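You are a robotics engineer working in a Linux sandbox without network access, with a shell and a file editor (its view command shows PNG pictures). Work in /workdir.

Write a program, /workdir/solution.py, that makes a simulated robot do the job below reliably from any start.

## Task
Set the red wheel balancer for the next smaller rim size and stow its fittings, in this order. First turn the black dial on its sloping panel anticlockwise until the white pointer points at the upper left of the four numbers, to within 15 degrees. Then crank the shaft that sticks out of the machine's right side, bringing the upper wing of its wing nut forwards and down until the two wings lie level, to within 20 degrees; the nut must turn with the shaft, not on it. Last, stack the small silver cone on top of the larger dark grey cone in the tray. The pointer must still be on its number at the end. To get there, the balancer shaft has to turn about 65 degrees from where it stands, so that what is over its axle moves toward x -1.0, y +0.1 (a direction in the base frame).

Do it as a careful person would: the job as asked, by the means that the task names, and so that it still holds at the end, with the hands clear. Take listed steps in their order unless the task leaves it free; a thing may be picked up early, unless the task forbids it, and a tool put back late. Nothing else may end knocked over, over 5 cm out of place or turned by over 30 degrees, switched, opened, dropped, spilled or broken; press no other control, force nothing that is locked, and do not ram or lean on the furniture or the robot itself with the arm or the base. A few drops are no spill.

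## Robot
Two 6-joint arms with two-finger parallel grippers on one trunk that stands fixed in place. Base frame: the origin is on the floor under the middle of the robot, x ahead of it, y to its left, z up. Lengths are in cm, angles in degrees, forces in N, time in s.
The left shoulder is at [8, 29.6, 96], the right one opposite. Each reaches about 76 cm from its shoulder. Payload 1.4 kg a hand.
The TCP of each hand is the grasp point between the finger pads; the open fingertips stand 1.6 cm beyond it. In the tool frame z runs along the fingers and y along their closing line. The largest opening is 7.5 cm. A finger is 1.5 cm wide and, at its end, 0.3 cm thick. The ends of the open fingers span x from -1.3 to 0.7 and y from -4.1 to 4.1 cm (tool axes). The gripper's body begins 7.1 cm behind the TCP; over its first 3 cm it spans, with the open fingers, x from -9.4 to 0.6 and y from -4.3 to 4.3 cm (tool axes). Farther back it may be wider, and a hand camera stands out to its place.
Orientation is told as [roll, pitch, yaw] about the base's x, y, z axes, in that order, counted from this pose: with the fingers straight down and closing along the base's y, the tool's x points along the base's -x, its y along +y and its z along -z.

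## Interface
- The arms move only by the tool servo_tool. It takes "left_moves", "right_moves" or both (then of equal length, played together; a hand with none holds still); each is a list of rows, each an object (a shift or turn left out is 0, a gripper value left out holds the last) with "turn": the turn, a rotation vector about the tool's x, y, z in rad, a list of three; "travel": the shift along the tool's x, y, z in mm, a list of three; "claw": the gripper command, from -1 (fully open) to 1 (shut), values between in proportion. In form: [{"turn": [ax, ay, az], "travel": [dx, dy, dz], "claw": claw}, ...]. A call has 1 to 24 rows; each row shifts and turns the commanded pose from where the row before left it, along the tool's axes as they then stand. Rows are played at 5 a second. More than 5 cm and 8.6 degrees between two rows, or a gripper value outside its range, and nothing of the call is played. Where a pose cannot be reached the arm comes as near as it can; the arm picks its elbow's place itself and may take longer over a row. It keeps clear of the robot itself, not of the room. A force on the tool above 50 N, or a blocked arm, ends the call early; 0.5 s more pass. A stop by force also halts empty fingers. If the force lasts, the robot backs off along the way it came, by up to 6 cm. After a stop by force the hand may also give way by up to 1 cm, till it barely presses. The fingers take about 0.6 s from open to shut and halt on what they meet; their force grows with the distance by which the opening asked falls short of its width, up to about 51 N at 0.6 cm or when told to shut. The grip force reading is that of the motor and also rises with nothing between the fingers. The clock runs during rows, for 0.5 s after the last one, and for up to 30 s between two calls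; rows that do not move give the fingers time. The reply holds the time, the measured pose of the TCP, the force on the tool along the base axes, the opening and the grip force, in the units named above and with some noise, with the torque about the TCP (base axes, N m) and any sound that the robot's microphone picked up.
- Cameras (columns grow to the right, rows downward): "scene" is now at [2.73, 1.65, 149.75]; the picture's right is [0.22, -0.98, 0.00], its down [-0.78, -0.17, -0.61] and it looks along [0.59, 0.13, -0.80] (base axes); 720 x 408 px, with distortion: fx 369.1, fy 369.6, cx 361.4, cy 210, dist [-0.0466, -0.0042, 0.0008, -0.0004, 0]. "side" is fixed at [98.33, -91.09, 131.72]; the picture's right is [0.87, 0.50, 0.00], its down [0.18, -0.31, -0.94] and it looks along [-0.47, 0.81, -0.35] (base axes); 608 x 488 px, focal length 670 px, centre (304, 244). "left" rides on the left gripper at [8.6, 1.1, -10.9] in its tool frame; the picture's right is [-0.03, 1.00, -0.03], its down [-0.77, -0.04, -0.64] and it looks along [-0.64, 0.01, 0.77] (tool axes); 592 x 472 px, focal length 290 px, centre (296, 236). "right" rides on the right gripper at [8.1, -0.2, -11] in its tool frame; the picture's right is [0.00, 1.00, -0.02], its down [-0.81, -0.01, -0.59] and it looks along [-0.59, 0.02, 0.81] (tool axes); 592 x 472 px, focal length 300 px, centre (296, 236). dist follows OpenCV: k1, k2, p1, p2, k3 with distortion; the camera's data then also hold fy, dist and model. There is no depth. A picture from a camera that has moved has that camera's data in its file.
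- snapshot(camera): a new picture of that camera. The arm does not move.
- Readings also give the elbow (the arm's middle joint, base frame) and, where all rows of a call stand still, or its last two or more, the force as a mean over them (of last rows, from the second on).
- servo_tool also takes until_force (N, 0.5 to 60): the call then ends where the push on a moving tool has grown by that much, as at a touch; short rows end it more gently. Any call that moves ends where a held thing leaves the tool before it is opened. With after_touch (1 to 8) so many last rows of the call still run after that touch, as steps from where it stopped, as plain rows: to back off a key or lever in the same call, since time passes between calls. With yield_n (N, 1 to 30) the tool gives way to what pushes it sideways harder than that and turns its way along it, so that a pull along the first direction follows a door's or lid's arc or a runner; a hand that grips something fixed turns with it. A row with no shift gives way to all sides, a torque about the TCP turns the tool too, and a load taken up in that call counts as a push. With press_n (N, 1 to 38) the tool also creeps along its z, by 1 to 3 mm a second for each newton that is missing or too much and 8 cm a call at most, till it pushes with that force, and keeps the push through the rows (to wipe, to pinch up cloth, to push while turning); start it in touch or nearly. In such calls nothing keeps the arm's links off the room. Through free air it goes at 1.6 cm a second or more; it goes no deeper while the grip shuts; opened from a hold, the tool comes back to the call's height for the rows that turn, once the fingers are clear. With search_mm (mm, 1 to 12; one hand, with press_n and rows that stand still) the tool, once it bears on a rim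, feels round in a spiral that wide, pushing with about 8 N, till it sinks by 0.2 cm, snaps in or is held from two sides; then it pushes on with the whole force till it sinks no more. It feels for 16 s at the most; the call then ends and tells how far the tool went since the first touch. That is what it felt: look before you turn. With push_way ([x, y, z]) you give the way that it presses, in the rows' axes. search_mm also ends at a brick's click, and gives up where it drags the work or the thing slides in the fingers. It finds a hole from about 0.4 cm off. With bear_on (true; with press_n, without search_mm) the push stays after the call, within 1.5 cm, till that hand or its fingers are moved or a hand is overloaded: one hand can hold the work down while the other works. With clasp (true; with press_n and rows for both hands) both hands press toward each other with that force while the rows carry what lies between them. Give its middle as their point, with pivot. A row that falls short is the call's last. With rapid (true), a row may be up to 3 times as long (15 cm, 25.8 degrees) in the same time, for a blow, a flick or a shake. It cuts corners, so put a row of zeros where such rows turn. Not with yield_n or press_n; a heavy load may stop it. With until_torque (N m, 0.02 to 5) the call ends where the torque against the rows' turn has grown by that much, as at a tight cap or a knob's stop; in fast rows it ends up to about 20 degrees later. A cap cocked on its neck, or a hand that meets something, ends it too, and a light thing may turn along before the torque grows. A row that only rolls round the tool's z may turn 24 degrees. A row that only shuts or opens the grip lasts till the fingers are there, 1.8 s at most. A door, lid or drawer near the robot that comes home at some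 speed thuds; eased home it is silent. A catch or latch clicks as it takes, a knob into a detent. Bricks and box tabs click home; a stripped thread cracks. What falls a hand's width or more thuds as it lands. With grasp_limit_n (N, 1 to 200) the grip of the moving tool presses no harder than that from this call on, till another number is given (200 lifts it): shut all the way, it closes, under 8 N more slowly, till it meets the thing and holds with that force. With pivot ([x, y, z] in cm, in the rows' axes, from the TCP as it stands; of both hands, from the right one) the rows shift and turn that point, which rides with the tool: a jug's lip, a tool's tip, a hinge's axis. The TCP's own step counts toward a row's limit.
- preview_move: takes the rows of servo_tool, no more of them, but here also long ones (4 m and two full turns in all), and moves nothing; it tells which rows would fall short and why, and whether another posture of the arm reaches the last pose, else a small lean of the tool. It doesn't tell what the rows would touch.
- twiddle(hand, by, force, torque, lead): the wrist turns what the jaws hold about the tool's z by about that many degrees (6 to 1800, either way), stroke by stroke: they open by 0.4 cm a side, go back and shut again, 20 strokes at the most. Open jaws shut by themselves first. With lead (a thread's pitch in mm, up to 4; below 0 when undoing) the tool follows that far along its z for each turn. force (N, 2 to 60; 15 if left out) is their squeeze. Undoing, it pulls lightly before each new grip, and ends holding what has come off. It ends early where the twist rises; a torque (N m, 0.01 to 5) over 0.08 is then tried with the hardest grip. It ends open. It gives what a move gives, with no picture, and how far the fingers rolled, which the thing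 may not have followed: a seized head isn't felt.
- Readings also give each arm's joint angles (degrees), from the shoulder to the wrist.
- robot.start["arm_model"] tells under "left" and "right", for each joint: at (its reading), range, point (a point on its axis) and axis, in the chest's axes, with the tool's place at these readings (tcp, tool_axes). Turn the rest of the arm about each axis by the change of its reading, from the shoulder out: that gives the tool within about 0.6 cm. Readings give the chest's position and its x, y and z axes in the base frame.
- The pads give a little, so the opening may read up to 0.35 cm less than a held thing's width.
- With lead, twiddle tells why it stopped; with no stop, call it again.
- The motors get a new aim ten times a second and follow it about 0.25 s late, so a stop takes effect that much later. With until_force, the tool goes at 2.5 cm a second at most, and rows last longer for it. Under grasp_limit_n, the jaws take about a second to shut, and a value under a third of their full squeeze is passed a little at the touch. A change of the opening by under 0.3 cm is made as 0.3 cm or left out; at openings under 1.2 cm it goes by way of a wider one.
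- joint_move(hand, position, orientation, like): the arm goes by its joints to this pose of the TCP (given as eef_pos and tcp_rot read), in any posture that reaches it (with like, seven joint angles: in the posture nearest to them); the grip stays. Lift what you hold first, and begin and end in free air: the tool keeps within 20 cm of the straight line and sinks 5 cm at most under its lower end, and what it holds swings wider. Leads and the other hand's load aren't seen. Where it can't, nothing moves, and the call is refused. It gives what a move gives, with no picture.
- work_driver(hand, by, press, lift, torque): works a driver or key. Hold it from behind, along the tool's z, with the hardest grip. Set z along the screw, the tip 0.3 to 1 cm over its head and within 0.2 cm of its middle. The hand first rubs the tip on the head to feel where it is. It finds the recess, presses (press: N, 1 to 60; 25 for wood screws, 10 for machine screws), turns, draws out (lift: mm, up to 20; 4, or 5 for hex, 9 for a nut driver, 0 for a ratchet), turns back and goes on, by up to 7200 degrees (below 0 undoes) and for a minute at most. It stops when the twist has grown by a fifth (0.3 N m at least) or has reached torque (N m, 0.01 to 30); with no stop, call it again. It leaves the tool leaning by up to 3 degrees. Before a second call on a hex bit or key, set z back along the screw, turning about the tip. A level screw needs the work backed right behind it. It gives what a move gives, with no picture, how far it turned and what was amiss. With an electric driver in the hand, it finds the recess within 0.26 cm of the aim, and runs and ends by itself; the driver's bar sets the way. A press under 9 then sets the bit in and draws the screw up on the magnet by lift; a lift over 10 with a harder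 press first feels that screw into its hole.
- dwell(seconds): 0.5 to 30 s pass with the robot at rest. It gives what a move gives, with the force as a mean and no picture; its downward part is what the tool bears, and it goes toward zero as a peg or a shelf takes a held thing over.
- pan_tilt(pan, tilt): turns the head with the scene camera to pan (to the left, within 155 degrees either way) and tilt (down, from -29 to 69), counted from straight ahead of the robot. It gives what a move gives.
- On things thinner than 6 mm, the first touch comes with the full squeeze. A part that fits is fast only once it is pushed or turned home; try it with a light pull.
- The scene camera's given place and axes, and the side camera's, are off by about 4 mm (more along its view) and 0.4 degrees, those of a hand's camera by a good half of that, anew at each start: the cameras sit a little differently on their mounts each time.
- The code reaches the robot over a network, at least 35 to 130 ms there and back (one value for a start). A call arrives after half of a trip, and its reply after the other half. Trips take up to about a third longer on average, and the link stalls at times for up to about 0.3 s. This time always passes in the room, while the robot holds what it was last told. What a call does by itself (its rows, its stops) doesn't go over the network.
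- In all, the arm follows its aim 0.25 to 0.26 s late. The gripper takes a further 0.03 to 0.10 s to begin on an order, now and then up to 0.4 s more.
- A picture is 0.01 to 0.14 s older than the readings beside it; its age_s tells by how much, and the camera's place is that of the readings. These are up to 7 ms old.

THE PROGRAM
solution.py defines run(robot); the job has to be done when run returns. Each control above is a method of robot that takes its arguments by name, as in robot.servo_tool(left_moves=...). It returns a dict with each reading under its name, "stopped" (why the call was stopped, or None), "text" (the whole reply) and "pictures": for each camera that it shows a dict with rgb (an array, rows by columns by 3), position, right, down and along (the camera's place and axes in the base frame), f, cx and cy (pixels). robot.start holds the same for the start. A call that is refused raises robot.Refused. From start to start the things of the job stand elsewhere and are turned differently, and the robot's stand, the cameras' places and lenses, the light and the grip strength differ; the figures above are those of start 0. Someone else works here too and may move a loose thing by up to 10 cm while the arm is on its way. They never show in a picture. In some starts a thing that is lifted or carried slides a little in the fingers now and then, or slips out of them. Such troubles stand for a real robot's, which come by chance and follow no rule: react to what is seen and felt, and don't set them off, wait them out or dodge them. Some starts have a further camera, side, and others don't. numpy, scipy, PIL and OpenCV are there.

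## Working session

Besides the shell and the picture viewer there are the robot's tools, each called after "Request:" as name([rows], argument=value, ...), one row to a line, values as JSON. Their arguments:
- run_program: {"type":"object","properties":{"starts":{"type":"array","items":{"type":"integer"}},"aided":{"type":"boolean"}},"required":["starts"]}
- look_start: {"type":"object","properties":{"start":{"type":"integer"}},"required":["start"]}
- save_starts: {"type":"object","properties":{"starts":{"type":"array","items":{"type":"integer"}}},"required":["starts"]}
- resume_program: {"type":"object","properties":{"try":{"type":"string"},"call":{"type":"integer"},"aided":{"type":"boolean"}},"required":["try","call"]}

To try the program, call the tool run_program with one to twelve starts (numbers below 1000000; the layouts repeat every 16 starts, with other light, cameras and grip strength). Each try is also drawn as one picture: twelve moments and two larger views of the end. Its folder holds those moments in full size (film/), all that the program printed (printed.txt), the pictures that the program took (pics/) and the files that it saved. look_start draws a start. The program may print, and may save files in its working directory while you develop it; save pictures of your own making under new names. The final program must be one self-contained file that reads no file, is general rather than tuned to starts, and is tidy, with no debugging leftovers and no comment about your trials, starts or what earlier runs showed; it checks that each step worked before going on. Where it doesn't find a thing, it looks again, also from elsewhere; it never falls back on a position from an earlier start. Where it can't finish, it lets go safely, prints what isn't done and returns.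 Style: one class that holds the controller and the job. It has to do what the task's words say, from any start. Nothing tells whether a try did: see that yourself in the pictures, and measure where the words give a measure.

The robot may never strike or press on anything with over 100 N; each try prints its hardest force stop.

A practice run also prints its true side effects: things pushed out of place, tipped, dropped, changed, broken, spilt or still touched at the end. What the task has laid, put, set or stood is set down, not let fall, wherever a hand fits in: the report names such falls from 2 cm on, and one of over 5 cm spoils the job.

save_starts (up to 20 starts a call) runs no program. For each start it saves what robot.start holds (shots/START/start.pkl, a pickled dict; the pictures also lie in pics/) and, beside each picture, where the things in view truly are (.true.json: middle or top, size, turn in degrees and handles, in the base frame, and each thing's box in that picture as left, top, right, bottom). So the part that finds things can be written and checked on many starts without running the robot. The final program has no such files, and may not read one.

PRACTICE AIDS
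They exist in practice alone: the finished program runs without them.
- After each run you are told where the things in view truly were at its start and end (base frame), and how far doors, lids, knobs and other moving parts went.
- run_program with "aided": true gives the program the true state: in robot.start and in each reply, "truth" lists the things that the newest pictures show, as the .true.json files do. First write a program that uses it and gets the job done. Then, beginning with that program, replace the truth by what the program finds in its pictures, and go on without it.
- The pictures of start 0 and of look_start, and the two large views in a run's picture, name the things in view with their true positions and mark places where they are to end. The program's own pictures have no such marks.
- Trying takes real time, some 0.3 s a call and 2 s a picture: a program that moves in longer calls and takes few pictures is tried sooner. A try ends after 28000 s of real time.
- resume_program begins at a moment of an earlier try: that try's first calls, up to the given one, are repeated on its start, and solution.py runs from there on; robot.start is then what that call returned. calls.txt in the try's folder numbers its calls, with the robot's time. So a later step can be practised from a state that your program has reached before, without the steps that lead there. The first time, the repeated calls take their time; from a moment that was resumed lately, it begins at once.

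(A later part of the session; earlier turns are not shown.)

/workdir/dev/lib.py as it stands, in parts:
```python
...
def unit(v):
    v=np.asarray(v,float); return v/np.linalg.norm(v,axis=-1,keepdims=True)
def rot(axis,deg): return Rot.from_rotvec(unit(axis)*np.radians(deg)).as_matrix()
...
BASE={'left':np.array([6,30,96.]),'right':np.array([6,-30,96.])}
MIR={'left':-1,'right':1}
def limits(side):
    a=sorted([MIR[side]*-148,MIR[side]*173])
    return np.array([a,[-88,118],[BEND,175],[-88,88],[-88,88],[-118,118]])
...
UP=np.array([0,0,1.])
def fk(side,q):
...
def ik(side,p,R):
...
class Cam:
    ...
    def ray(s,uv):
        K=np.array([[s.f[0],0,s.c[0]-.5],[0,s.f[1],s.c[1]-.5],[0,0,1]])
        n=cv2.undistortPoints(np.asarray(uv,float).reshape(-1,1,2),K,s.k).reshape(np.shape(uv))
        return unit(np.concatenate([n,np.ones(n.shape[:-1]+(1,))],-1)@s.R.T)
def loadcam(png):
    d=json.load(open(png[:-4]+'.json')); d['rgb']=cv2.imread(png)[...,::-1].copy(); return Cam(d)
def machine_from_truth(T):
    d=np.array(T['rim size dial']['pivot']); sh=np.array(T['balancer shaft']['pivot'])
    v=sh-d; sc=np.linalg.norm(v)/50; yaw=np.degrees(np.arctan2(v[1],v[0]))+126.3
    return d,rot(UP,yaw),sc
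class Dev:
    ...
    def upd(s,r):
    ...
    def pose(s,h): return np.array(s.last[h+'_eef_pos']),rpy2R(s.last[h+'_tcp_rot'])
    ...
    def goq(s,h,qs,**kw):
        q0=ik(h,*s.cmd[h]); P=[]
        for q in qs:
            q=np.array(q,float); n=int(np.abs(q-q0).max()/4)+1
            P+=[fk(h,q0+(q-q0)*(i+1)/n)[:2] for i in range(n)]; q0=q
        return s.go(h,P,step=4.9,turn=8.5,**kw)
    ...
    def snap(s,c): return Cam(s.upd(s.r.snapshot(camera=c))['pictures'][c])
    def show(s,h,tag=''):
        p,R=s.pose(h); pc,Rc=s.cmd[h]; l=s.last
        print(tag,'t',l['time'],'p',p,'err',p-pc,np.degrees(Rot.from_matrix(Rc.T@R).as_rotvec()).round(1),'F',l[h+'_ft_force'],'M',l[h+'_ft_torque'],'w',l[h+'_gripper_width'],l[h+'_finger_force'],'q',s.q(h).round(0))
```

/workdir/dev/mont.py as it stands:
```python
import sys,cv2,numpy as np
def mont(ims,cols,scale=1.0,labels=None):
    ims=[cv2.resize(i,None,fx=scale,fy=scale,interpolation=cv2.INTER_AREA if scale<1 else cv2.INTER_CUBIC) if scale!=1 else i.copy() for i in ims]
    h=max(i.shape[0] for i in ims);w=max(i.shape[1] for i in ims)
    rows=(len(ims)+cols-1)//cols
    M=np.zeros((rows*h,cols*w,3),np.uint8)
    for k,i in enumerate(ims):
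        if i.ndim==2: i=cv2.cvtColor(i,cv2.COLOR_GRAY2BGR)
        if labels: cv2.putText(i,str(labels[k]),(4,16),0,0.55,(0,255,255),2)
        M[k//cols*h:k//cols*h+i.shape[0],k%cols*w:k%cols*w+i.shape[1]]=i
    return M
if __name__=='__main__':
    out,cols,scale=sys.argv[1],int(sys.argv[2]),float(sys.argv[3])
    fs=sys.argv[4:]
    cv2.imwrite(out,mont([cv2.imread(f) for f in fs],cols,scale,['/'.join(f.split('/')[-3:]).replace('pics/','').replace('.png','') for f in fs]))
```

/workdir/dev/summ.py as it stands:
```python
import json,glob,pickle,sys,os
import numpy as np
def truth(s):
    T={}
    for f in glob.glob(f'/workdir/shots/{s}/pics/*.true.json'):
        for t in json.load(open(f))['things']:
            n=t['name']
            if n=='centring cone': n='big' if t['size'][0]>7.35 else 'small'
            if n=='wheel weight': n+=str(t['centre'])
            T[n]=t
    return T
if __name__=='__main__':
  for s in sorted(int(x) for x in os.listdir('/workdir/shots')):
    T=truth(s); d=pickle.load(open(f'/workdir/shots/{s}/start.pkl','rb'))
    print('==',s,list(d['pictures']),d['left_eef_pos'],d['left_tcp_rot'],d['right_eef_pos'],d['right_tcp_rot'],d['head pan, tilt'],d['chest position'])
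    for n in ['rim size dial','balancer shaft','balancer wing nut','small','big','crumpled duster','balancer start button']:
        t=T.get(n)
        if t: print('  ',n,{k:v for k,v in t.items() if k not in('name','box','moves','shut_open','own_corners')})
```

View /workdir/view/m1.png

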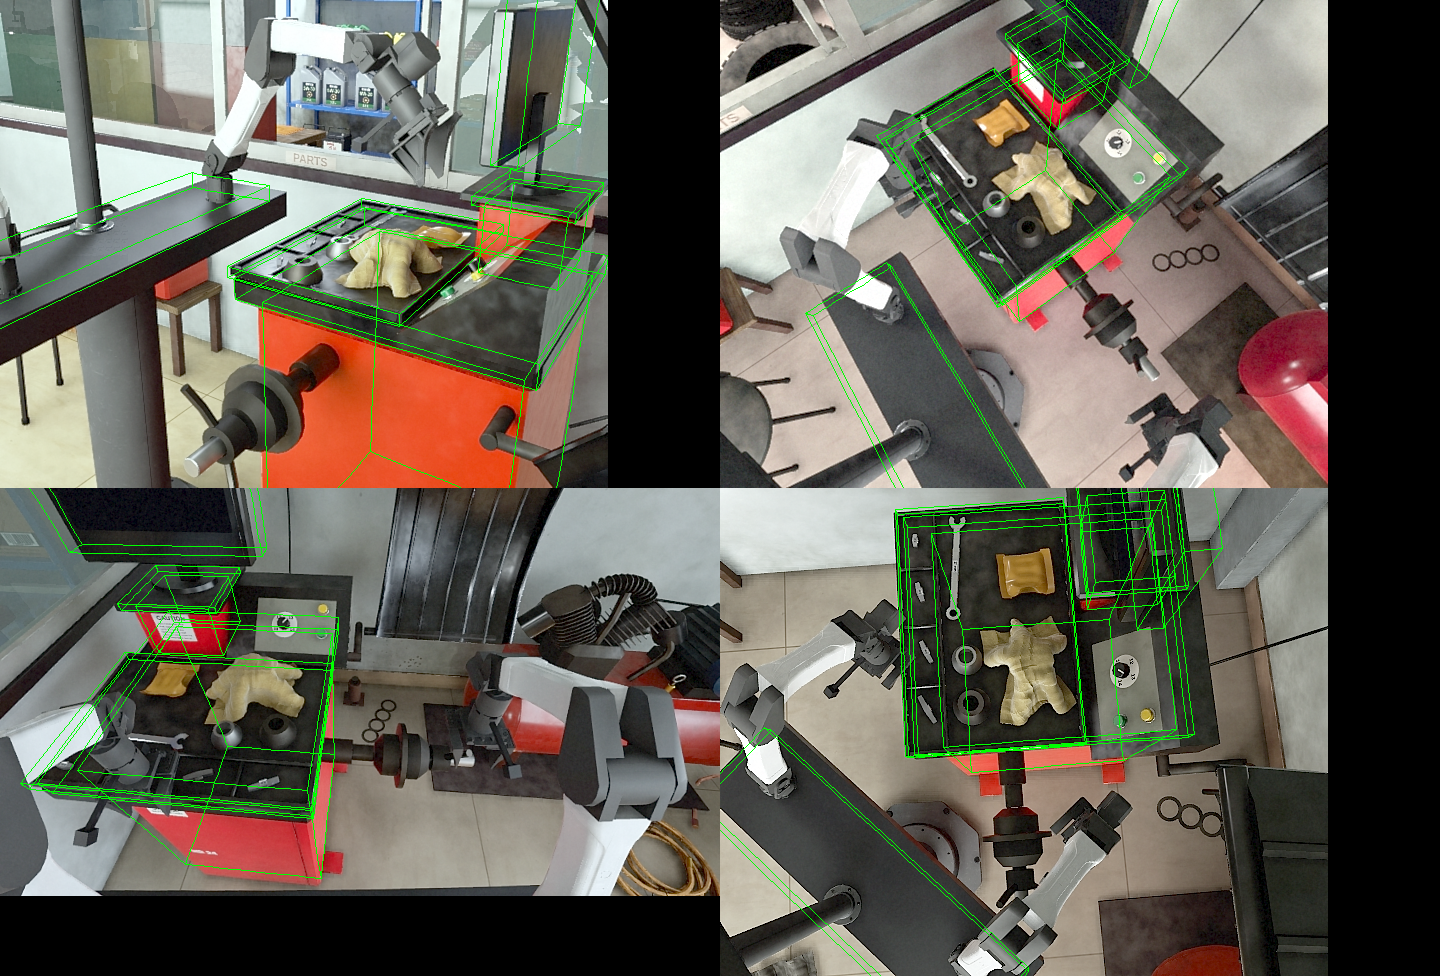

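```bash
cd /workdir; python3 - <<'E'
import sys; sys.path.insert(0,'/workdir/dev')
from lib import *
def on(s,cam,uv,z):
    c=loadcam(f'shots/{s}/pics/000_{cam}.png'); r=c.ray(uv); return c.p+r*(z-c.p[2])/r[2]
for a in [(3,'scene',(537,716-408)),(3,'scene',(571,775-408)),(14,'scene',(1151-720,1067-816)),(14,'scene',(1193-720,1092-816)),(2,'side',(785-608,254)),(2,'side',(712-608,298))]: print(on(*a,85.3))
c=loadcam('shots/0/pics/000_side.png')
for uv in [(285,218),(157,330),(76,350)]:
    r=c.ray(uv); y=43.6 if uv[0]>200 else 0; print(c.p+r*(y-c.p[1])/r[1], c.ray(uv))
E
cat > dev/plan.py <<'E'
from lib import *
SL=np.radians(42); U=np.array([np.cos(SL),0,np.sin(SL)]); N=np.array([-np.sin(SL),0,np.cos(SL)])
BOXES=np.array([((-43,14),(-13,42),(-95,-13)),((-50.5,16),(-15.5,45),(-13,-5.5)),((-6,11),(17,37),(-8,8)),((-9.5,13),(13,41),(8,11)),((-1.5,5),(4,52),(18,55)),((8,60),(-75,-22),(-30,90)),((9,14),(-24,-13),(-24,-16)),((-90,40),(62,90),(-95,90))],float)
SOFT=np.array([((-30,-11),(-9,16),(-7,-2)),((-26,-14),(-4,12),(-7,2.3)),((-39,-27),(-14,11),(-7,-2.7))],float)
TABLE=np.array([((-3.5,15.5),(-44,44),(79,85.5)),((-3,14),(-8.5,8.5),(0,80)),((-7,4),(-4,4),(80,165))],float)
SHAFT=np.array([(-22,-13,3.3),(-28,-22,2.3),(-42,-28,6.2),(-35.5,-33.5,9),(-47.5,-42,3.3),(-54,-47.5,1.9)])
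AX=np.array([-26.67,-21.7])
def boxd(P,B):
    d=np.abs(P[...,None,:]-B.mean(-1))-np.ptp(B,axis=-1)/2
    return (np.linalg.norm(np.maximum(d,0),axis=-1)+np.minimum(d.max(-1),0)).min(-1)
def hand_spheres(w):
    S=[(9,0,-12.2,2.3),(5.5,0,-12.3,1),(2,0,-12.3,1),(-4.4,0,-11,3),(-4.4,0,-14,3),(-4.4,0,-17,3.3),(-8,0,-10,2)]
    for s in(-1,1):
        S+=[(0,s*(w/2+.2),1,.65),(-.4,s*(w/2+.4),-.3,1),(-.6,s*(w/2+.7),-2,1.3),(-3,s*(w/2+.7),-2.7,1.2),(-1.2,s*(w/2+2),-5,2),(-4.5,s*(w/2+1.5),-5,1.8),(-8,s*(w/2+1),-5.6,1.5),(-1.4,s*2.6,-7.8,2),(-7.4,s*2.6,-7.8,2),(-4.4,s*2.6,-7.8,2)]
    return np.array(S)
def spheres(h,q,w):
    p,R,(S,E,W,H,d)=fk(h,q); hs=hand_spheres(w)
    A=[S+(E-S)*t for t in(.5,.75,1)]+[E+(W-E)*t for t in(.2,.4,.6,.8,1)]+[H-6.3*d,(W+H)/2-3*d]
    return np.concatenate([p[...,None,:]+np.einsum('...ij,nj->...ni',R,hs[:,:3]),np.stack(A,-2)],-2),np.r_[hs[:,3],[4,4,5.5,5,4.5,4,4,4,4.3,4]]
def clear(h,q,mach,w=7.5):
    O,M,s=mach; P,r=spheres(h,q,w); Q=(P-O)@M/s
    d=np.minimum(boxd(Q,BOXES),boxd(Q,SOFT))
    d=np.minimum(d,np.max([Q@N-2.7,Q[...,2]-7.5,-15-Q[...,1],Q[...,1]-44,-9-Q[...,0]],0))
    rad=np.linalg.norm(Q[...,[0,2]]-AX,axis=-1)
    for a,b,c in list(SHAFT)+[(-50,-45,11)]:
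        e=np.stack([rad-c,np.abs(Q[...,1]-(a+b)/2)-(b-a)/2],-1); d=np.minimum(d,np.linalg.norm(np.maximum(e,0),axis=-1)+np.minimum(e.max(-1),0))
    d=np.minimum(d*s,boxd(P,TABLE))
    return (d-r).min(-1)
def inlim(h,q,m=3):
    L=limits(h); return ((q>L[:,0]+m)&(q<L[:,1]-m)).all(-1)
def route(h,q0,q1,mach,m=4):
    need=min(m,clear(h,q0,mach)-.2,clear(h,q1,mach)-.2)
    def ok(a,b): return clear(h,np.linspace(a,b,int(np.abs(a-b).max()/3)+3),mach).min()>=need
    if ok(q0,q1): return [q1]
    rng=np.random.default_rng(0)
    for sp in np.linspace(8,60,600):
        v=(q0+q1)/2+rng.normal(0,sp,6)
        if inlim(h,v,6) and ok(q0,v) and ok(v,q1): return [v,q1]
    raise RuntimeError('no route')
def view_poses(h,target,dist,mach,rng,n=3000,elev=(.55,1),m=6):
    R=Rot.random(n,random_state=rng).as_matrix()
    v=R@unit([-.35,0,.93]); ok=(-v[:,2]>elev[0])&(-v[:,2]<elev[1]); R=R[ok];v=v[ok]
    p=target-v*dist-R@[8.3,0,-11]; q=ik(h,p,R); ok=inlim(h,q,8)&(np.abs(q[:,4])<50); q=q[ok]
    return q[clear(h,q,mach)>m]
E
cat > solution.py <<'E'
import sys; sys.path.insert(0,'/workdir/dev')
from plan import *
from summ import truth
import os
def run(robot):
    d=Dev(robot); st=int(os.getcwd().split('start')[-1]); mach=O,M,s=machine_from_truth(truth(st%16)); rng=np.random.default_rng(st)
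    park={h:np.array([-MIR[h]*65,-18,95,75,0,0.]) for h in BASE}
    for h in BASE:
        q=d.q(h); p,R=d.pose(h); r=unit([*(p-BASE[h])[:2],0])
        d.goq(h,[ik(h,np.array([p[0],p[1],max(p[2],104)]),rot(np.cross(r,UP),15)@R),park[h]])
    d.upd(robot.pan_tilt(pan=0,tilt=50)); d.snap('scene')
    c=O+s*M@[-25,-5,0]; d.upd(robot.pan_tilt(pan=float(np.degrees(np.arctan2(c[1],c[0]))),tilt=56)); d.snap('scene')
    dh=min(BASE,key=lambda h:np.linalg.norm(O-BASE[h])); log=[]
    for h in BASE:
        for name,t,dist in ([('cone',[-34,2,-4],28)]*2 if h=='left' else [('shaft',[-27,-44,-18],36)]*2)+([('dial',[0,0,0],27)]*2 if h==dh else []):
            qs=view_poses(h,O+s*M@t,dist,mach,rng,n=20000 if name=='dial' else 3000,elev=(.3,1) if name=='dial' else (.6,1))
            if not len(qs): print('none',name); continue
            q0=ik(h,*d.cmd[h]); q=qs[np.argsort(np.abs(qs[:8]-q0).max(1))[0]]
            try: d.goq(h,route(h,q0,q,mach),wait=2)
            except RuntimeError: print('noroute'); continue
            d.show(h,name); c=d.snap(h); log.append(dict(name=name,h=h,cam=c,q=d.q(h),pose=d.pose(h),qc=q,F=d.last[h+'_ft_force']))
        if h=='left': d.goq(h,route(h,ik(h,*d.cmd[h]),park[h],mach))
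    pickle.dump(log,open('log.pkl','wb'))
E
```

```text
[  4.39 -44.38  85.3 ]
[ -8.01 -43.01  85.3 ]
[  4.64 -42.67  85.3 ]
[ -7.59 -42.64  85.3 ]
[15.38 43.23 85.3 ]
[-6.8  43.56 85.3 ]
[15.49 43.6  78.61] [-0.5   0.81 -0.32]
[11.19  0.   66.34] [-0.61  0.64 -0.46]
[-14.32   0.    54.39] [-0.69  0.55 -0.47]
```

Request:
run_program(starts=[2,3,5,9,10,14], aided=true)

```text
start 2: the program ran to its end; ended at 26 s after 15 calls; force stops 0; side effects: none; picture: runs/004_start2/film.png
truly, at the start (base frame, cm): rim size dial middle [80.8, 31.4, 97.8], turned to 160.0 degrees (shut 0.0, open 240.0); balancer shaft middle [55.1, -6.0, 74.4], turned to 25.0 degrees (shut 0.0, open 360.0); centring cone middle [45.4, 37.9, 91.6], turned -88.0 degrees; centring cone middle [47.9, 26.1, 91.9], turned 13.0 degrees; wheel weight middle [34.9, 40.4, 90.3], turned -72.0 degrees; wheel weight middle [35.6, 54.3, 90.2], turned -83.0 degrees; balancer wing nut middle [55.4, -16.8, 74.4], turned to 0.0 degrees (shut 0.0, open 180.0); spanner middle [42.3, 60.8, 90.2], turned -86.0 degrees; wheel weight middle [35.6, 25.7, 90.3], turned -54.0 degrees; wheel weight middle [33.5, 69.4, 90.3], turned -93.0 degrees; crumpled duster middle [60.1, 34.9, 93.1], its own corners [[48.5, 44.9, 90.0], [52.8, 21.8, 90.0], [70.7, 25.0, 89.9], [66.2, 47.9, 89.9]], 49% lying open; weights bag middle [60.6, 58.6, 91.2]
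truly, at the end (base frame, cm): rim size dial middle [80.8, 31.4, 97.8], turned to 160.0 degrees (shut 0.0, open 240.0); balancer shaft middle [55.1, -6.0, 74.4], turned to 25.0 degrees (shut 0.0, open 360.0); centring cone middle [45.4, 37.9, 91.6], turned -88.0 degrees; centring cone middle [47.9, 26.1, 91.9], turned 13.0 degrees; balancer wing nut middle [55.4, -16.8, 74.4], turned to 0.0 degrees (shut 0.0, open 180.0); wheel weight middle [35.6, 54.3, 90.2], turned -83.0 degrees; wheel weight middle [34.9, 40.4, 90.3], turned -72.0 degrees; wheel weight middle [33.5, 69.4, 90.3], turned -93.0 degrees; spanner middle [42.3, 60.8, 90.2], turned -86.0 degrees; wheel weight middle [35.6, 25.7, 90.3], turned -54.0 degrees
truly, parts that move: rim size dial turns from 0 (shut) to 240 (open) degrees: 160 at the start, 160 to 160 on the way, 160 at the end; balancer shaft turns from 0 (shut) to 360 (open) degrees: 25 at the start, 25 to 25 on the way, 25 at the end; balancer wing nut turns from 0 (shut) to 180 (open) degrees: 0 at the start, 0 to 0 on the way, 0 at the end
cone t 13.6 p [ 36.5   35.46 103.81] err [0.02 0.19 0.18] [-0.  -0.4  0.3] F [-0.2, 1.2, 1.9] M [0.04, 0.08, -0.03] w 7.49 0.1 q [ 31. -10. 112.  50. -32. -35.]
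cone t 15.4 p [ 37.19  36.42 104.02] err [-0.05  0.15 -0.  ] [-0.1 -0.4 -0.2] F [-2.8, -2.9, -1.0] M [0.02, -0.06, 0.04] w 7.49 0.1 q [ 31.  -3. 102.  58. -33. -22.]
none dial
none dial
shaft t 23.0 p [ 48.25 -17.56 100.34] err [-0.16 -0.19  0.2 ] [-0.1 -0.5 -0. ] F [-3.4, -1.6, -0.9] M [-0.07, -0.01, 0.02] w 7.49 0.1 q [ 5. 23. 77. 64. 16. 82.]
shaft t 25.4 p [ 51.34 -21.38 100.45] err [-0.07  0.13  0.56] [-0.9 -0.3 -1. ] F [-0.3, 1.0, 1.7] M [-0.04, -0.03, 0.02] w 7.49 0.1 q [ -4.  26.  77.  64.  28. 108.]

start 3: the program ran to its end; ended at 40 s after 20 calls; force stops 0; side effects: none; picture: runs/004_start3/film.png
truly, at the start (base frame, cm): rim size dial middle [75.0, -11.6, 95.2], turned to 160.0 degrees (shut 0.0, open 240.0); balancer shaft middle [31.7, -22.1, 72.3], turned to 25.0 degrees (shut 0.0, open 360.0); centring cone middle [53.3, 16.3, 89.2], turned -130.0 degrees; centring cone middle [45.3, 5.3, 89.4], turned 126.0 degrees; wheel weight middle [45.9, 24.8, 87.8], turned -105.0 degrees; wheel weight middle [38.0, 13.5, 87.9], turned -106.0 degrees; balancer wing nut middle [24.9, -30.2, 72.3], turned to 0.0 degrees (shut 0.0, open 180.0); wheel weight middle [56.7, 36.0, 87.8], turned -124.0 degrees; balancer start button middle [66.9, -19.1, 93.4], slid to -0.0 (shut 0.0, open 0.6); balancer calibrate button middle [70.9, -22.5, 98.1], slid to -0.0 (shut 0.0, open 0.6); spanner middle [65.8, 35.5, 87.8], turned -130.0 degrees; wheel weight middle [65.6, 46.5, 88.0], turned -134.0 degrees; crumpled duster middle [62.2, 4.7, 90.5], its own corners [[59.7, 19.8, 87.5], [48.6, -0.1, 87.6], [65.4, -9.0, 89.0], [75.4, 10.6, 87.5]], 53% lying open
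truly, at the end (base frame, cm): rim size dial middle [75.0, -11.6, 95.2], turned to 160.0 degrees (shut 0.0, open 240.0); balancer shaft middle [31.7, -22.1, 72.3], turned to 25.0 degrees (shut 0.0, open 360.0); centring cone middle [53.3, 16.3, 89.2], turned -130.0 degrees; centring cone middle [45.3, 5.3, 89.4], turned 126.0 degrees; balancer calibrate button middle [70.9, -22.5, 98.1], slid to -0.0 (shut 0.0, open 0.6); balancer start button middle [66.9, -19.1, 93.4], slid to -0.0 (shut 0.0, open 0.6); crumpled duster middle [62.2, 4.7, 90.5], its own corners [[59.7, 19.8, 87.5], [48.6, -0.1, 87.6], [65.4, -9.0, 89.0], [75.4, 10.6, 87.5]], 53% lying open; weights bag middle [78.2, 21.5, 88.9]; wheel weight middle [38.0, 13.5, 87.9], turned -106.0 degrees; wheel weight middle [45.9, 24.8, 87.8], turned -105.0 degrees
truly, parts that move: rim size dial turns from 0 (shut) to 240 (open) degrees: 160 at the start, 160 to 160 on the way, 160 at the end; balancer shaft turns from 0 (shut) to 360 (open) degrees: 25 at the start, 25 to 25 on the way, 25 at the end; balancer wing nut turns from 0 (shut) to 180 (open) degrees: 0 at the start, 0 to 0 on the way, 0 at the end; balancer start button slides from 0 (shut) to 6 (open) mm: -0 at the start, -0 to -0 on the way, -0 at the end; balancer calibrate button slides from 0 (shut) to 6 (open) mm: -0 at the start, -0 to -0 on the way, -0 at the end
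cone t 17.3 p [ 45.92  20.55 102.04] err [-0.13  0.27  0.2 ] [-0.5  0.1 -0.3] F [-4.1, 0.3, -1.9] M [0.05, 0.01, 0.02] w 7.5 0.0 q [ -3.  24.  70.  69. -31.  20.]
cone t 21.3 p [ 41.48  12.47 101.8 ] err [ 0.05 -0.02 -0.36] [ 0.7  0.1 -0.4] F [2.6, -2.4, 2.0] M [-0.03, 0.06, 0.0] w 7.5 0.0 q [-43.   6. 101.  44.  27.  63.]
shaft t 31.0 p [ 19.12 -34.    97.36] err [ 0.14 -0.21  0.05] [ 0.3 -0.1  0.7] F [1.0, -0.1, 0.8] M [-0.03, 0.05, -0.07] w 7.5 0.1 q [-26. -22. 124.  78.  15. -30.]
shaft t 33.2 p [ 20.14 -32.84  97.87] err [0.06 0.1  0.03] [-0.4 -0.2  0.6] F [1.5, -1.0, 0.5] M [0.04, -0.01, -0.04] w 7.5 0.0 q [ -6. -27. 125.  77.   6. -45.]
dial t 38.1 p [ 65.05 -16.36 103.38] err [-0.12 -0.22  0.31] [-0.1 -0.1  0.4] F [-6.3, -2.4, -2.1] M [0.02, 0.01, -0.01] w 7.5 0.1 q [ 17.  40.  52.  38.  -1. -58.]
dial t 39.7 p [ 65.06 -15.08 103.71] err [ 0.15 -0.12  0.51] [ 0.6 -0.6 -0.1] F [-2.6, -1.4, -0.4] M [-0.01, -0.06, 0.07] w 7.5 0.0 q [ 19.  45.  44.  42.  -8. -50.]

start 5: the program ran to its end; ended at 21 s after 15 calls; force stops 0; side effects: none; picture: runs/004_start5/film.png
truly, at the start (base frame, cm): rim size dial middle [79.6, 4.9, 93.4], turned to 160.0 degrees (shut 0.0, open 240.0); balancer shaft middle [51.9, -29.5, 70.7], turned to 25.0 degrees (shut 0.0, open 360.0); centring cone middle [45.6, 13.7, 87.5], turned -93.0 degrees; centring cone middle [48.9, 2.6, 87.8], turned -28.0 degrees; spanner middle [44.5, 36.3, 86.1], turned -99.0 degrees; weights bag middle [62.0, 32.7, 87.0]; wheel weight middle [35.9, 32.1, 86.2], turned -88.0 degrees; wheel weight middle [35.5, 17.4, 86.1], turned -70.0 degrees; wheel weight middle [35.9, 45.8, 86.1], turned 85.0 degrees; crumpled duster middle [59.9, 9.9, 88.7], its own corners [[49.0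, 20.2, 85.9], [52.5, -2.8, 85.9], [70.6, 0.7, 87.3], [66.8, 22.5, 85.8]], 51% lying open; balancer wing nut middle [51.4, -40.0, 70.7], turned to 0.0 degrees (shut 0.0, open 180.0); wheel weight middle [34.8, 2.2, 86.1], turned 123.0 degrees
truly, at the end (base frame, cm): rim size dial middle [79.6, 4.9, 93.4], turned to 160.0 degrees (shut 0.0, open 240.0); balancer shaft middle [51.9, -29.5, 70.7], turned to 25.0 degrees (shut 0.0, open 360.0); centring cone middle [45.6, 13.7, 87.5], turned -93.0 degrees; centring cone middle [48.9, 2.6, 87.8], turned -28.0 degrees; balancer wing nut middle [51.4, -40.0, 70.7], turned to 0.0 degrees (shut 0.0, open 180.0); wheel weight middle [35.9, 45.8, 86.1], turned 85.0 degrees; wheel weight middle [35.9, 32.1, 86.2], turned -88.0 degrees; spanner middle [44.5, 36.3, 86.1], turned -99.0 degrees; wheel weight middle [34.8, 2.2, 86.1], turned 123.0 degrees; wheel weight middle [35.5, 17.4, 86.1], turned -70.0 degrees
truly, parts that move: rim size dial turns from 0 (shut) to 240 (open) degrees: 160 at the start, 160 to 160 on the way, 160 at the end; balancer shaft turns from 0 (shut) to 360 (open) degrees: 25 at the start, 25 to 25 on the way, 25 at the end; balancer wing nut turns from 0 (shut) to 180 (open) degrees: 0 at the start, 0 to 0 on the way, 0 at the end; balancer start button slides from 0 (shut) to 6 (open) mm: -0 at the start, -0 to -0 on the way, -0 at the end
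  >> left hand out of reach, approached as far as the arm can: row 5 (row 5: joint 4 at its end (1 is at the shoulder); short by 1.0 cm and 1.0 degrees)
  >> left hand out of reach, approached as far as the arm can: row 2 (row 2: joint 4 at its end (1 is at the shoulder); short by 1.1 cm and 2.0 degrees)
cone t 9.9 p [ 50.62  27.01 100.23] err [ 9.76 12.36 -1.01] [-20.6   4.9  10.7] F [-4.6, 0.1, -1.9] M [0.01, 0.02, 0.03] w 7.51 0.1 q [-3. 46. 34. 88. -3.  1.]
  >> left hand out of reach, approached as far as the arm can: row 2 (row 2: joint 4 at its end (1 is at the shoulder); short by 0.3 cm and 4.0 degrees)
cone t 11.0 p [ 50.62  26.91 100.07] err [ 7.84 13.06 -2.19] [-11.6   4.8 -36.6] F [1.2, 1.3, 0.5] M [0.0, 0.04, 0.04] w 7.51 0.2 q [-3. 46. 34. 88. -3.  5.]
none dial
none dial
  >> left hand out of reach, approached as far as the arm can: row 15 (row 15: joint 4 at its end (1 is at the shoulder); short by 0.6 cm and 1.0 degrees)
shaft t 17.6 p [ 37.27 -39.74  93.13] err [-0.04 -0.29  0.28] [ 0.2 -0.8 -0.2] F [0.2, -1.2, 1.6] M [-0.03, 0.06, 0.01] w 7.51 0.0 q [-35.   4. 118.  38.  28.  29.]
shaft t 21.3 p [ 41.31 -32.11  94.63] err [-0.14  0.    0.03] [-0.4 -0.3  0.6] F [-5.3, -0.8, -0.9] M [0.07, -0.02, -0.02] w 7.51 0.1 q [  7.  15.  96.  55. -19. -11.]

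start 9: the program ran to its end; ended at 52 s after 23 calls; force stops 0; side effects: none; picture: runs/004_start9/film.png
truly, at the start (base frame, cm): rim size dial middle [77.2, -0.1, 84.7], turned to 160.0 degrees (shut 0.0, open 240.0); balancer shaft middle [37.4, -2.7, 64.2], turned to 25.0 degrees (shut 0.0, open 360.0); centring cone middle [62.4, 27.9, 79.3], turned -140.0 degrees; centring cone middle [55.4, 20.4, 79.5], turned 143.0 degrees; wheel weight middle [47.3, 26.8, 78.1], turned -109.0 degrees; balancer wing nut middle [30.1, -8.7, 64.2], turned to 0.0 degrees (shut 0.0, open 180.0); wheel weight middle [57.0, 36.2, 78.1], turned -120.0 degrees; crumpled duster middle [68.5, 16.2, 80.4], its own corners [[68.4, 30.0, 77.9], [55.6, 14.8, 77.9], [68.6, 3.4, 79.0], [81.3, 19.0, 77.8]], 52% lying open
truly, at the end (base frame, cm): rim size dial middle [77.2, -0.1, 84.7], turned to 160.0 degrees (shut 0.0, open 240.0); balancer shaft middle [37.4, -2.7, 64.2], turned to 25.0 degrees (shut 0.0, open 360.0); centring cone middle [62.4, 27.9, 79.3], turned -140.0 degrees; centring cone middle [55.4, 20.4, 79.5], turned 143.0 degrees; balancer start button middle [68.9, -5.5, 83.1], slid to -0.0 (shut 0.0, open 0.6); balancer calibrate button middle [71.9, -9.1, 87.4], slid to -0.0 (shut 0.0, open 0.6); crumpled duster middle [68.5, 16.2, 80.4], its own corners [[68.4, 30.0, 77.9], [55.6, 14.8, 77.9], [68.6, 3.4, 79.0], [81.3, 19.0, 77.8]], 52% lying open; wheel weight middle [47.3, 26.8, 78.1], turned -109.0 degrees; weights bag middle [85.1, 28.7, 78.9]; wheel weight middle [57.0, 36.2, 78.1], turned -120.0 degrees; spanner middle [75.9, 41.6, 78.1], turned -136.0 degrees
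truly, parts that move: rim size dial turns from 0 (shut) to 240 (open) degrees: 160 at the start, 160 to 160 on the way, 160 at the end; balancer shaft turns from 0 (shut) to 360 (open) degrees: 25 at the start, 25 to 25 on the way, 25 at the end; balancer wing nut turns from 0 (shut) to 180 (open) degrees: 0 at the start, 0 to 0 on the way, 0 at the end; balancer hood turns from 58 (shut) to 0 (open) degrees: -0 at the start, -0 to -0 on the way, -0 at the end; balancer start button slides from 0 (shut) to 6 (open) mm: -0 at the start, -0 to -0 on the way, -0 at the end; balancer calibrate button slides from 0 (shut) to 6 (open) mm: -0 at the start, -0 to -0 on the way, -0 at the end
cone t 21.8 p [54.47 21.36 94.02] err [ 0.1  -0.17 -0.26] [ 0.2 -0.2 -0.4] F [2.7, -1.3, 0.8] M [0.02, 0.0, 0.05] w 7.5 0.1 q [-18.  56.  34.  79.  18.  25.]
cone t 24.9 p [54.96 26.42 93.92] err [-0.09 -0.09 -0.64] [ 0.6  0.7 -0.1] F [7.6, -1.2, 0.7] M [0.03, 0.03, 0.08] w 7.5 0.0 q [-8. 41. 58. 65. -1. 62.]
shaft t 36.0 p [ 32.81 -21.39  86.13] err [ 0.15 -0.17  0.32] [0.7 0.3 0.4] F [-0.3, -0.6, 1.0] M [-0.07, 0.03, -0.03] w 7.5 0.0 q [ 11.   7. 125.  45.  26. -80.]
shaft t 38.7 p [ 36.14 -13.3   89.35] err [-0.12 -0.01  0.1 ] [ 0.4 -0.3  0.3] F [-2.1, -2.0, 0.5] M [0.05, 0.02, -0.06] w 7.5 0.0 q [ 32.  22.  97.  64.   9. -84.]
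dial t 49.5 p [66.37 -0.22 93.18] err [-0.39  0.21  0.27] [ 0.3  0.5 -0.5] F [-7.5, -4.1, -0.7] M [-0.03, 0.07, 0.06] w 7.5 0.2 q [ 27.  56.  50.  27. -16.  94.]
dial t 51.8 p [66.34  1.64 92.48] err [0.19 0.04 0.7 ] [-0.8 -0.   0.7] F [-8.0, -5.5, -0.5] M [0.07, 0.01, 0.06] w 7.5 0.1 q [ 32.  65.  34.  34. -30.  78.]

start 10: the program ran to its end; ended at 38 s after 20 calls; force stops 0; side effects: none; picture: runs/004_start10/film.png
truly, at the start (base frame, cm): rim size dial middle [74.3, 29.1, 83.7], turned to 160.0 degrees (shut 0.0, open 240.0); balancer shaft middle [54.3, -5.0, 63.4], turned to 25.0 degrees (shut 0.0, open 360.0); centring cone middle [43.1, 32.5, 78.5], turned -84.0 degrees; centring cone middle [46.4, 20.4, 78.7], turned -66.0 degrees; wheel weight middle [33.6, 34.1, 77.4], turned -67.0 degrees; wheel weight middle [34.4, 19.6, 77.2], turned -51.0 degrees; wheel weight middle [32.8, 47.3, 77.2], turned -77.0 degrees; crumpled duster middle [56.1, 30.9, 79.5], its own corners [[45.2, 38.6, 77.0], [50.3, 19.6, 76.9], [66.6, 24.0, 78.1], [60.5, 43.0, 76.9]], 51% lying open; spanner middle [38.4, 52.3, 77.2], turned -84.0 degrees; wheel weight middle [30.2, 59.7, 77.2], turned -88.0 degrees; weights bag middle [55.1, 51.3, 77.9]
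truly, at the end (base frame, cm): rim size dial middle [74.3, 29.1, 83.7], turned to 160.0 degrees (shut 0.0, open 240.0); balancer shaft middle [54.3, -5.0, 63.4], turned to 25.0 degrees (shut 0.0, open 360.0); centring cone middle [43.1, 32.5, 78.5], turned -84.0 degrees; centring cone middle [46.4, 20.4, 78.7], turned -66.0 degrees; balancer wing nut middle [55.2, -14.4, 63.4], turned to -0.0 degrees (shut 0.0, open 180.0); wheel weight middle [30.2, 59.7, 77.2], turned -88.0 degrees; wheel weight middle [32.8, 47.3, 77.2], turned -77.0 degrees; spanner middle [38.4, 52.3, 77.2], turned -84.0 degrees; wheel weight middle [33.6, 34.1, 77.4], turned -67.0 degrees; wheel weight middle [34.4, 19.6, 77.2], turned -51.0 degrees
truly, parts that move: rim size dial turns from 0 (shut) to 240 (open) degrees: 160 at the start, 160 to 160 on the way, 160 at the end; balancer shaft turns from 0 (shut) to 360 (open) degrees: 25 at the start, 25 to 25 on the way, 25 at the end; balancer start button slides from 0 (shut) to 6 (open) mm: -0 at the start, -0 to -0 on the way, -0 at the end; balancer calibrate button slides from 0 (shut) to 6 (open) mm: -0 at the start, -0 to -0 on the way, -0 at the end; balancer wing nut turns from 0 (shut) to 180 (open) degrees: -0 at the start, -0 to -0 on the way, -0 at the end
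cone t 18.9 p [39.5  33.77 93.09] err [0.08 0.54 0.38] [-0.5 -0.8 -0.3] F [-0.3, -0.2, 1.2] M [0.03, 0.07, 0.03] w 7.5 0.1 q [ 18.  16.  99.  56. -24.   5.]
cone t 21.2 p [42.12 30.64 94.45] err [-0.2   0.09  0.23] [ 0.3 -0.6 -0.3] F [-3.4, 0.3, -0.9] M [-0.05, 0.02, 0.0] w 7.5 0.0 q [  5.  28.  78.  72. -10.   5.]
dial t 24.4 p [64.84 25.47 92.63] err [-0.11  0.31  0.43] [ 0.2  0.1 -0. ] F [-7.3, 2.4, -0.6] M [-0.01, 0.06, -0.06] w 7.5 0.0 q [ -9.  48.  56.  35.  21. -18.]
dial t 26.0 p [65.21 25.79 93.13] err [ 0.05 -0.09  0.44] [ 0.1 -0.7  0.2] F [-7.7, 0.9, -1.9] M [0.03, -0.06, 0.02] w 7.5 0.0 q [ -7.  49.  53.  38.  17. -20.]
shaft t 35.2 p [ 42.97 -20.45  85.42] err [ 0.2  -0.56  0.34] [ 0.3 -0.6 -0.1] F [-0.4, -0.3, 2.0] M [-0.05, 0.02, 0.01] w 7.5 0.0 q [  4.  19. 116.  21.  19.  16.]
shaft t 37.4 p [ 44.03 -18.06  86.53] err [-0.09 -0.04  0.01] [-0.1 -0.2  0.3] F [-3.7, 0.2, -0.1] M [0.02, -0.06, -0.04] w 7.5 0.1 q [ 14.  24. 103.  34.   7.   1.]

start 14: the program ran to its end; ended at 39 s after 21 calls; force stops 0; side effects: none; picture: runs/004_start14/film.png
truly, at the start (base frame, cm): rim size dial middle [68.1, -37.3, 95.9], turned to 160.0 degrees (shut 0.0, open 240.0); balancer shaft middle [22.9, -42.1, 72.5], turned to 25.0 degrees (shut 0.0, open 360.0); centring cone middle [49.9, -6.1, 89.8], turned -138.0 degrees; centring cone middle [41.5, -19.6, 90.2], turned 119.0 degrees; wheel weight middle [34.4, -7.4, 88.4], turned 74.0 degrees; wheel weight middle [55.9, 12.7, 88.4], turned -122.0 degrees; wheel weight middle [44.1, 4.7, 88.4], turned -118.0 degrees; wheel weight middle [67.2, 23.4, 88.4], turned -140.0 degrees; crumpled duster middle [57.1, -19.3, 91.0], its own corners [[57.5, -4.0, 88.1], [42.3, -22.6, 88.0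], [56.9, -34.0, 88.1], [71.3, -15.3, 88.1]], 51% lying open; balancer wing nut middle [14.9, -49.3, 72.5], turned to 0.0 degrees (shut 0.0, open 180.0); spanner middle [65.4, 11.3, 88.3], turned -136.0 degrees; balancer start button middle [58.9, -43.8, 94.1], slid to -0.0 (shut 0.0, open 0.6); balancer calibrate button middle [62.5, -47.7, 98.9], slid to -0.0 (shut 0.0, open 0.6)
truly, at the end (base frame, cm): rim size dial middle [68.1, -37.3, 95.9], turned to 160.0 degrees (shut 0.0, open 240.0); balancer shaft middle [22.9, -42.1, 72.5], turned to 25.0 degrees (shut 0.0, open 360.0); centring cone middle [49.9, -6.1, 89.8], turned -138.0 degrees; centring cone middle [41.5, -19.6, 90.2], turned 119.0 degrees; balancer calibrate button middle [62.5, -47.7, 98.9], slid to -0.0 (shut 0.0, open 0.6); balancer start button middle [58.9, -43.8, 94.1], slid to -0.0 (shut 0.0, open 0.6); crumpled duster middle [57.1, -19.3, 91.0], its own corners [[57.5, -4.0, 88.1], [42.3, -22.6, 88.0], [56.9, -34.0, 88.1], [71.3, -15.3, 88.1]], 51% lying open; weights bag middle [75.6, -4.3, 89.4]; wheel weight middle [34.4, -7.4, 88.4], turned 74.0 degrees
truly, parts that move: rim size dial turns from 0 (shut) to 240 (open) degrees: 160 at the start, 160 to 160 on the way, 160 at the end; balancer shaft turns from 0 (shut) to 360 (open) degrees: 25 at the start, 25 to 25 on the way, 25 at the end; balancer wing nut turns from 0 (shut) to 180 (open) degrees: 0 at the start, 0 to 0 on the way, 0 at the end; balancer start button slides from 0 (shut) to 6 (open) mm: -0 at the start, -0 to -0 on the way, -0 at the end; balancer calibrate button slides from 0 (shut) to 6 (open) mm: -0 at the start, -0 to -0 on the way, -0 at the end
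cone t 19.6 p [ 45.18  -0.42 102.78] err [0.34 0.31 0.44] [-0.7 -0.5 -0.1] F [-2.3, 1.3, -0.8] M [0.07, -0.04, 0.05] w 7.5 0.0 q [-29.  49.  28.  80. -29.   3.]
cone t 22.4 p [ 40.55  -4.93 102.97] err [ 0.06 -0.11 -0.48] [ 0.4  0.6 -0.7] F [5.2, -6.7, 3.5] M [0.03, 0.09, 0.03] w 7.5 0.1 q [-48.  39.  43.  71.   5.  16.]
shaft t 31.5 p [ 15.44 -42.41  98.71] err [ 0.07 -0.14 -0.12] [-0.5 -0.6  0.6] F [0.7, -1.6, 2.3] M [0.04, -0.05, -0.02] w 7.5 0.0 q [-44. -17. 118.  79.  -8.  -2.]
shaft t 33.5 p [ 12.55 -40.52  98.02] err [ 0.14  0.07 -0.01] [-0.3 -0.1  0.6] F [1.3, -1.8, 2.8] M [0.0, -0.02, -0.04] w 7.5 0.1 q [-34. -34. 129.  77. -12. -19.]
dial t 37.6 p [ 57.21 -35.24 103.28] err [-0.31 -0.11 -0.09] [ 0.9  0.4 -0.3] F [-4.7, -1.0, -1.1] M [-0.03, 0.1, 0.01] w 7.5 0.0 q [-8. 18. 84. 29. -2. 40.]
dial t 39.2 p [ 58.04 -36.46 104.53] err [-0.    0.14  0.17] [-0.2 -0.2 -0.4] F [-4.3, 2.8, -2.8] M [-0.07, -0.03, -0.01] w 7.5 0.0 q [-13.  23.  76.  36.   8.  51.]
```

```bash
cd /workdir; python3 - <<'E'
import sys,glob; sys.path.insert(0,'/workdir/dev')
from lib import *
from mont import mont
S=(2,3,5,9,10,14)
cv2.imwrite('view/m1.png',mont([cv2.imread(sorted(glob.glob(f'runs/004_start{s}/pics/*scene.png'))[2]) for s in (3,9,10,14)],2,1))
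ims=[]
for s in S:
    L=pickle.load(open(f'runs/004_start{s}/log.pkl','rb'))
    ims+=[l['cam'].rgb[...,::-1] for l in L[::2] if l['name']!='dial' or s==9]
cv2.imwrite('view/m2.png',mont(ims[1:],4,.7))
E
```

```text
(no output)
```

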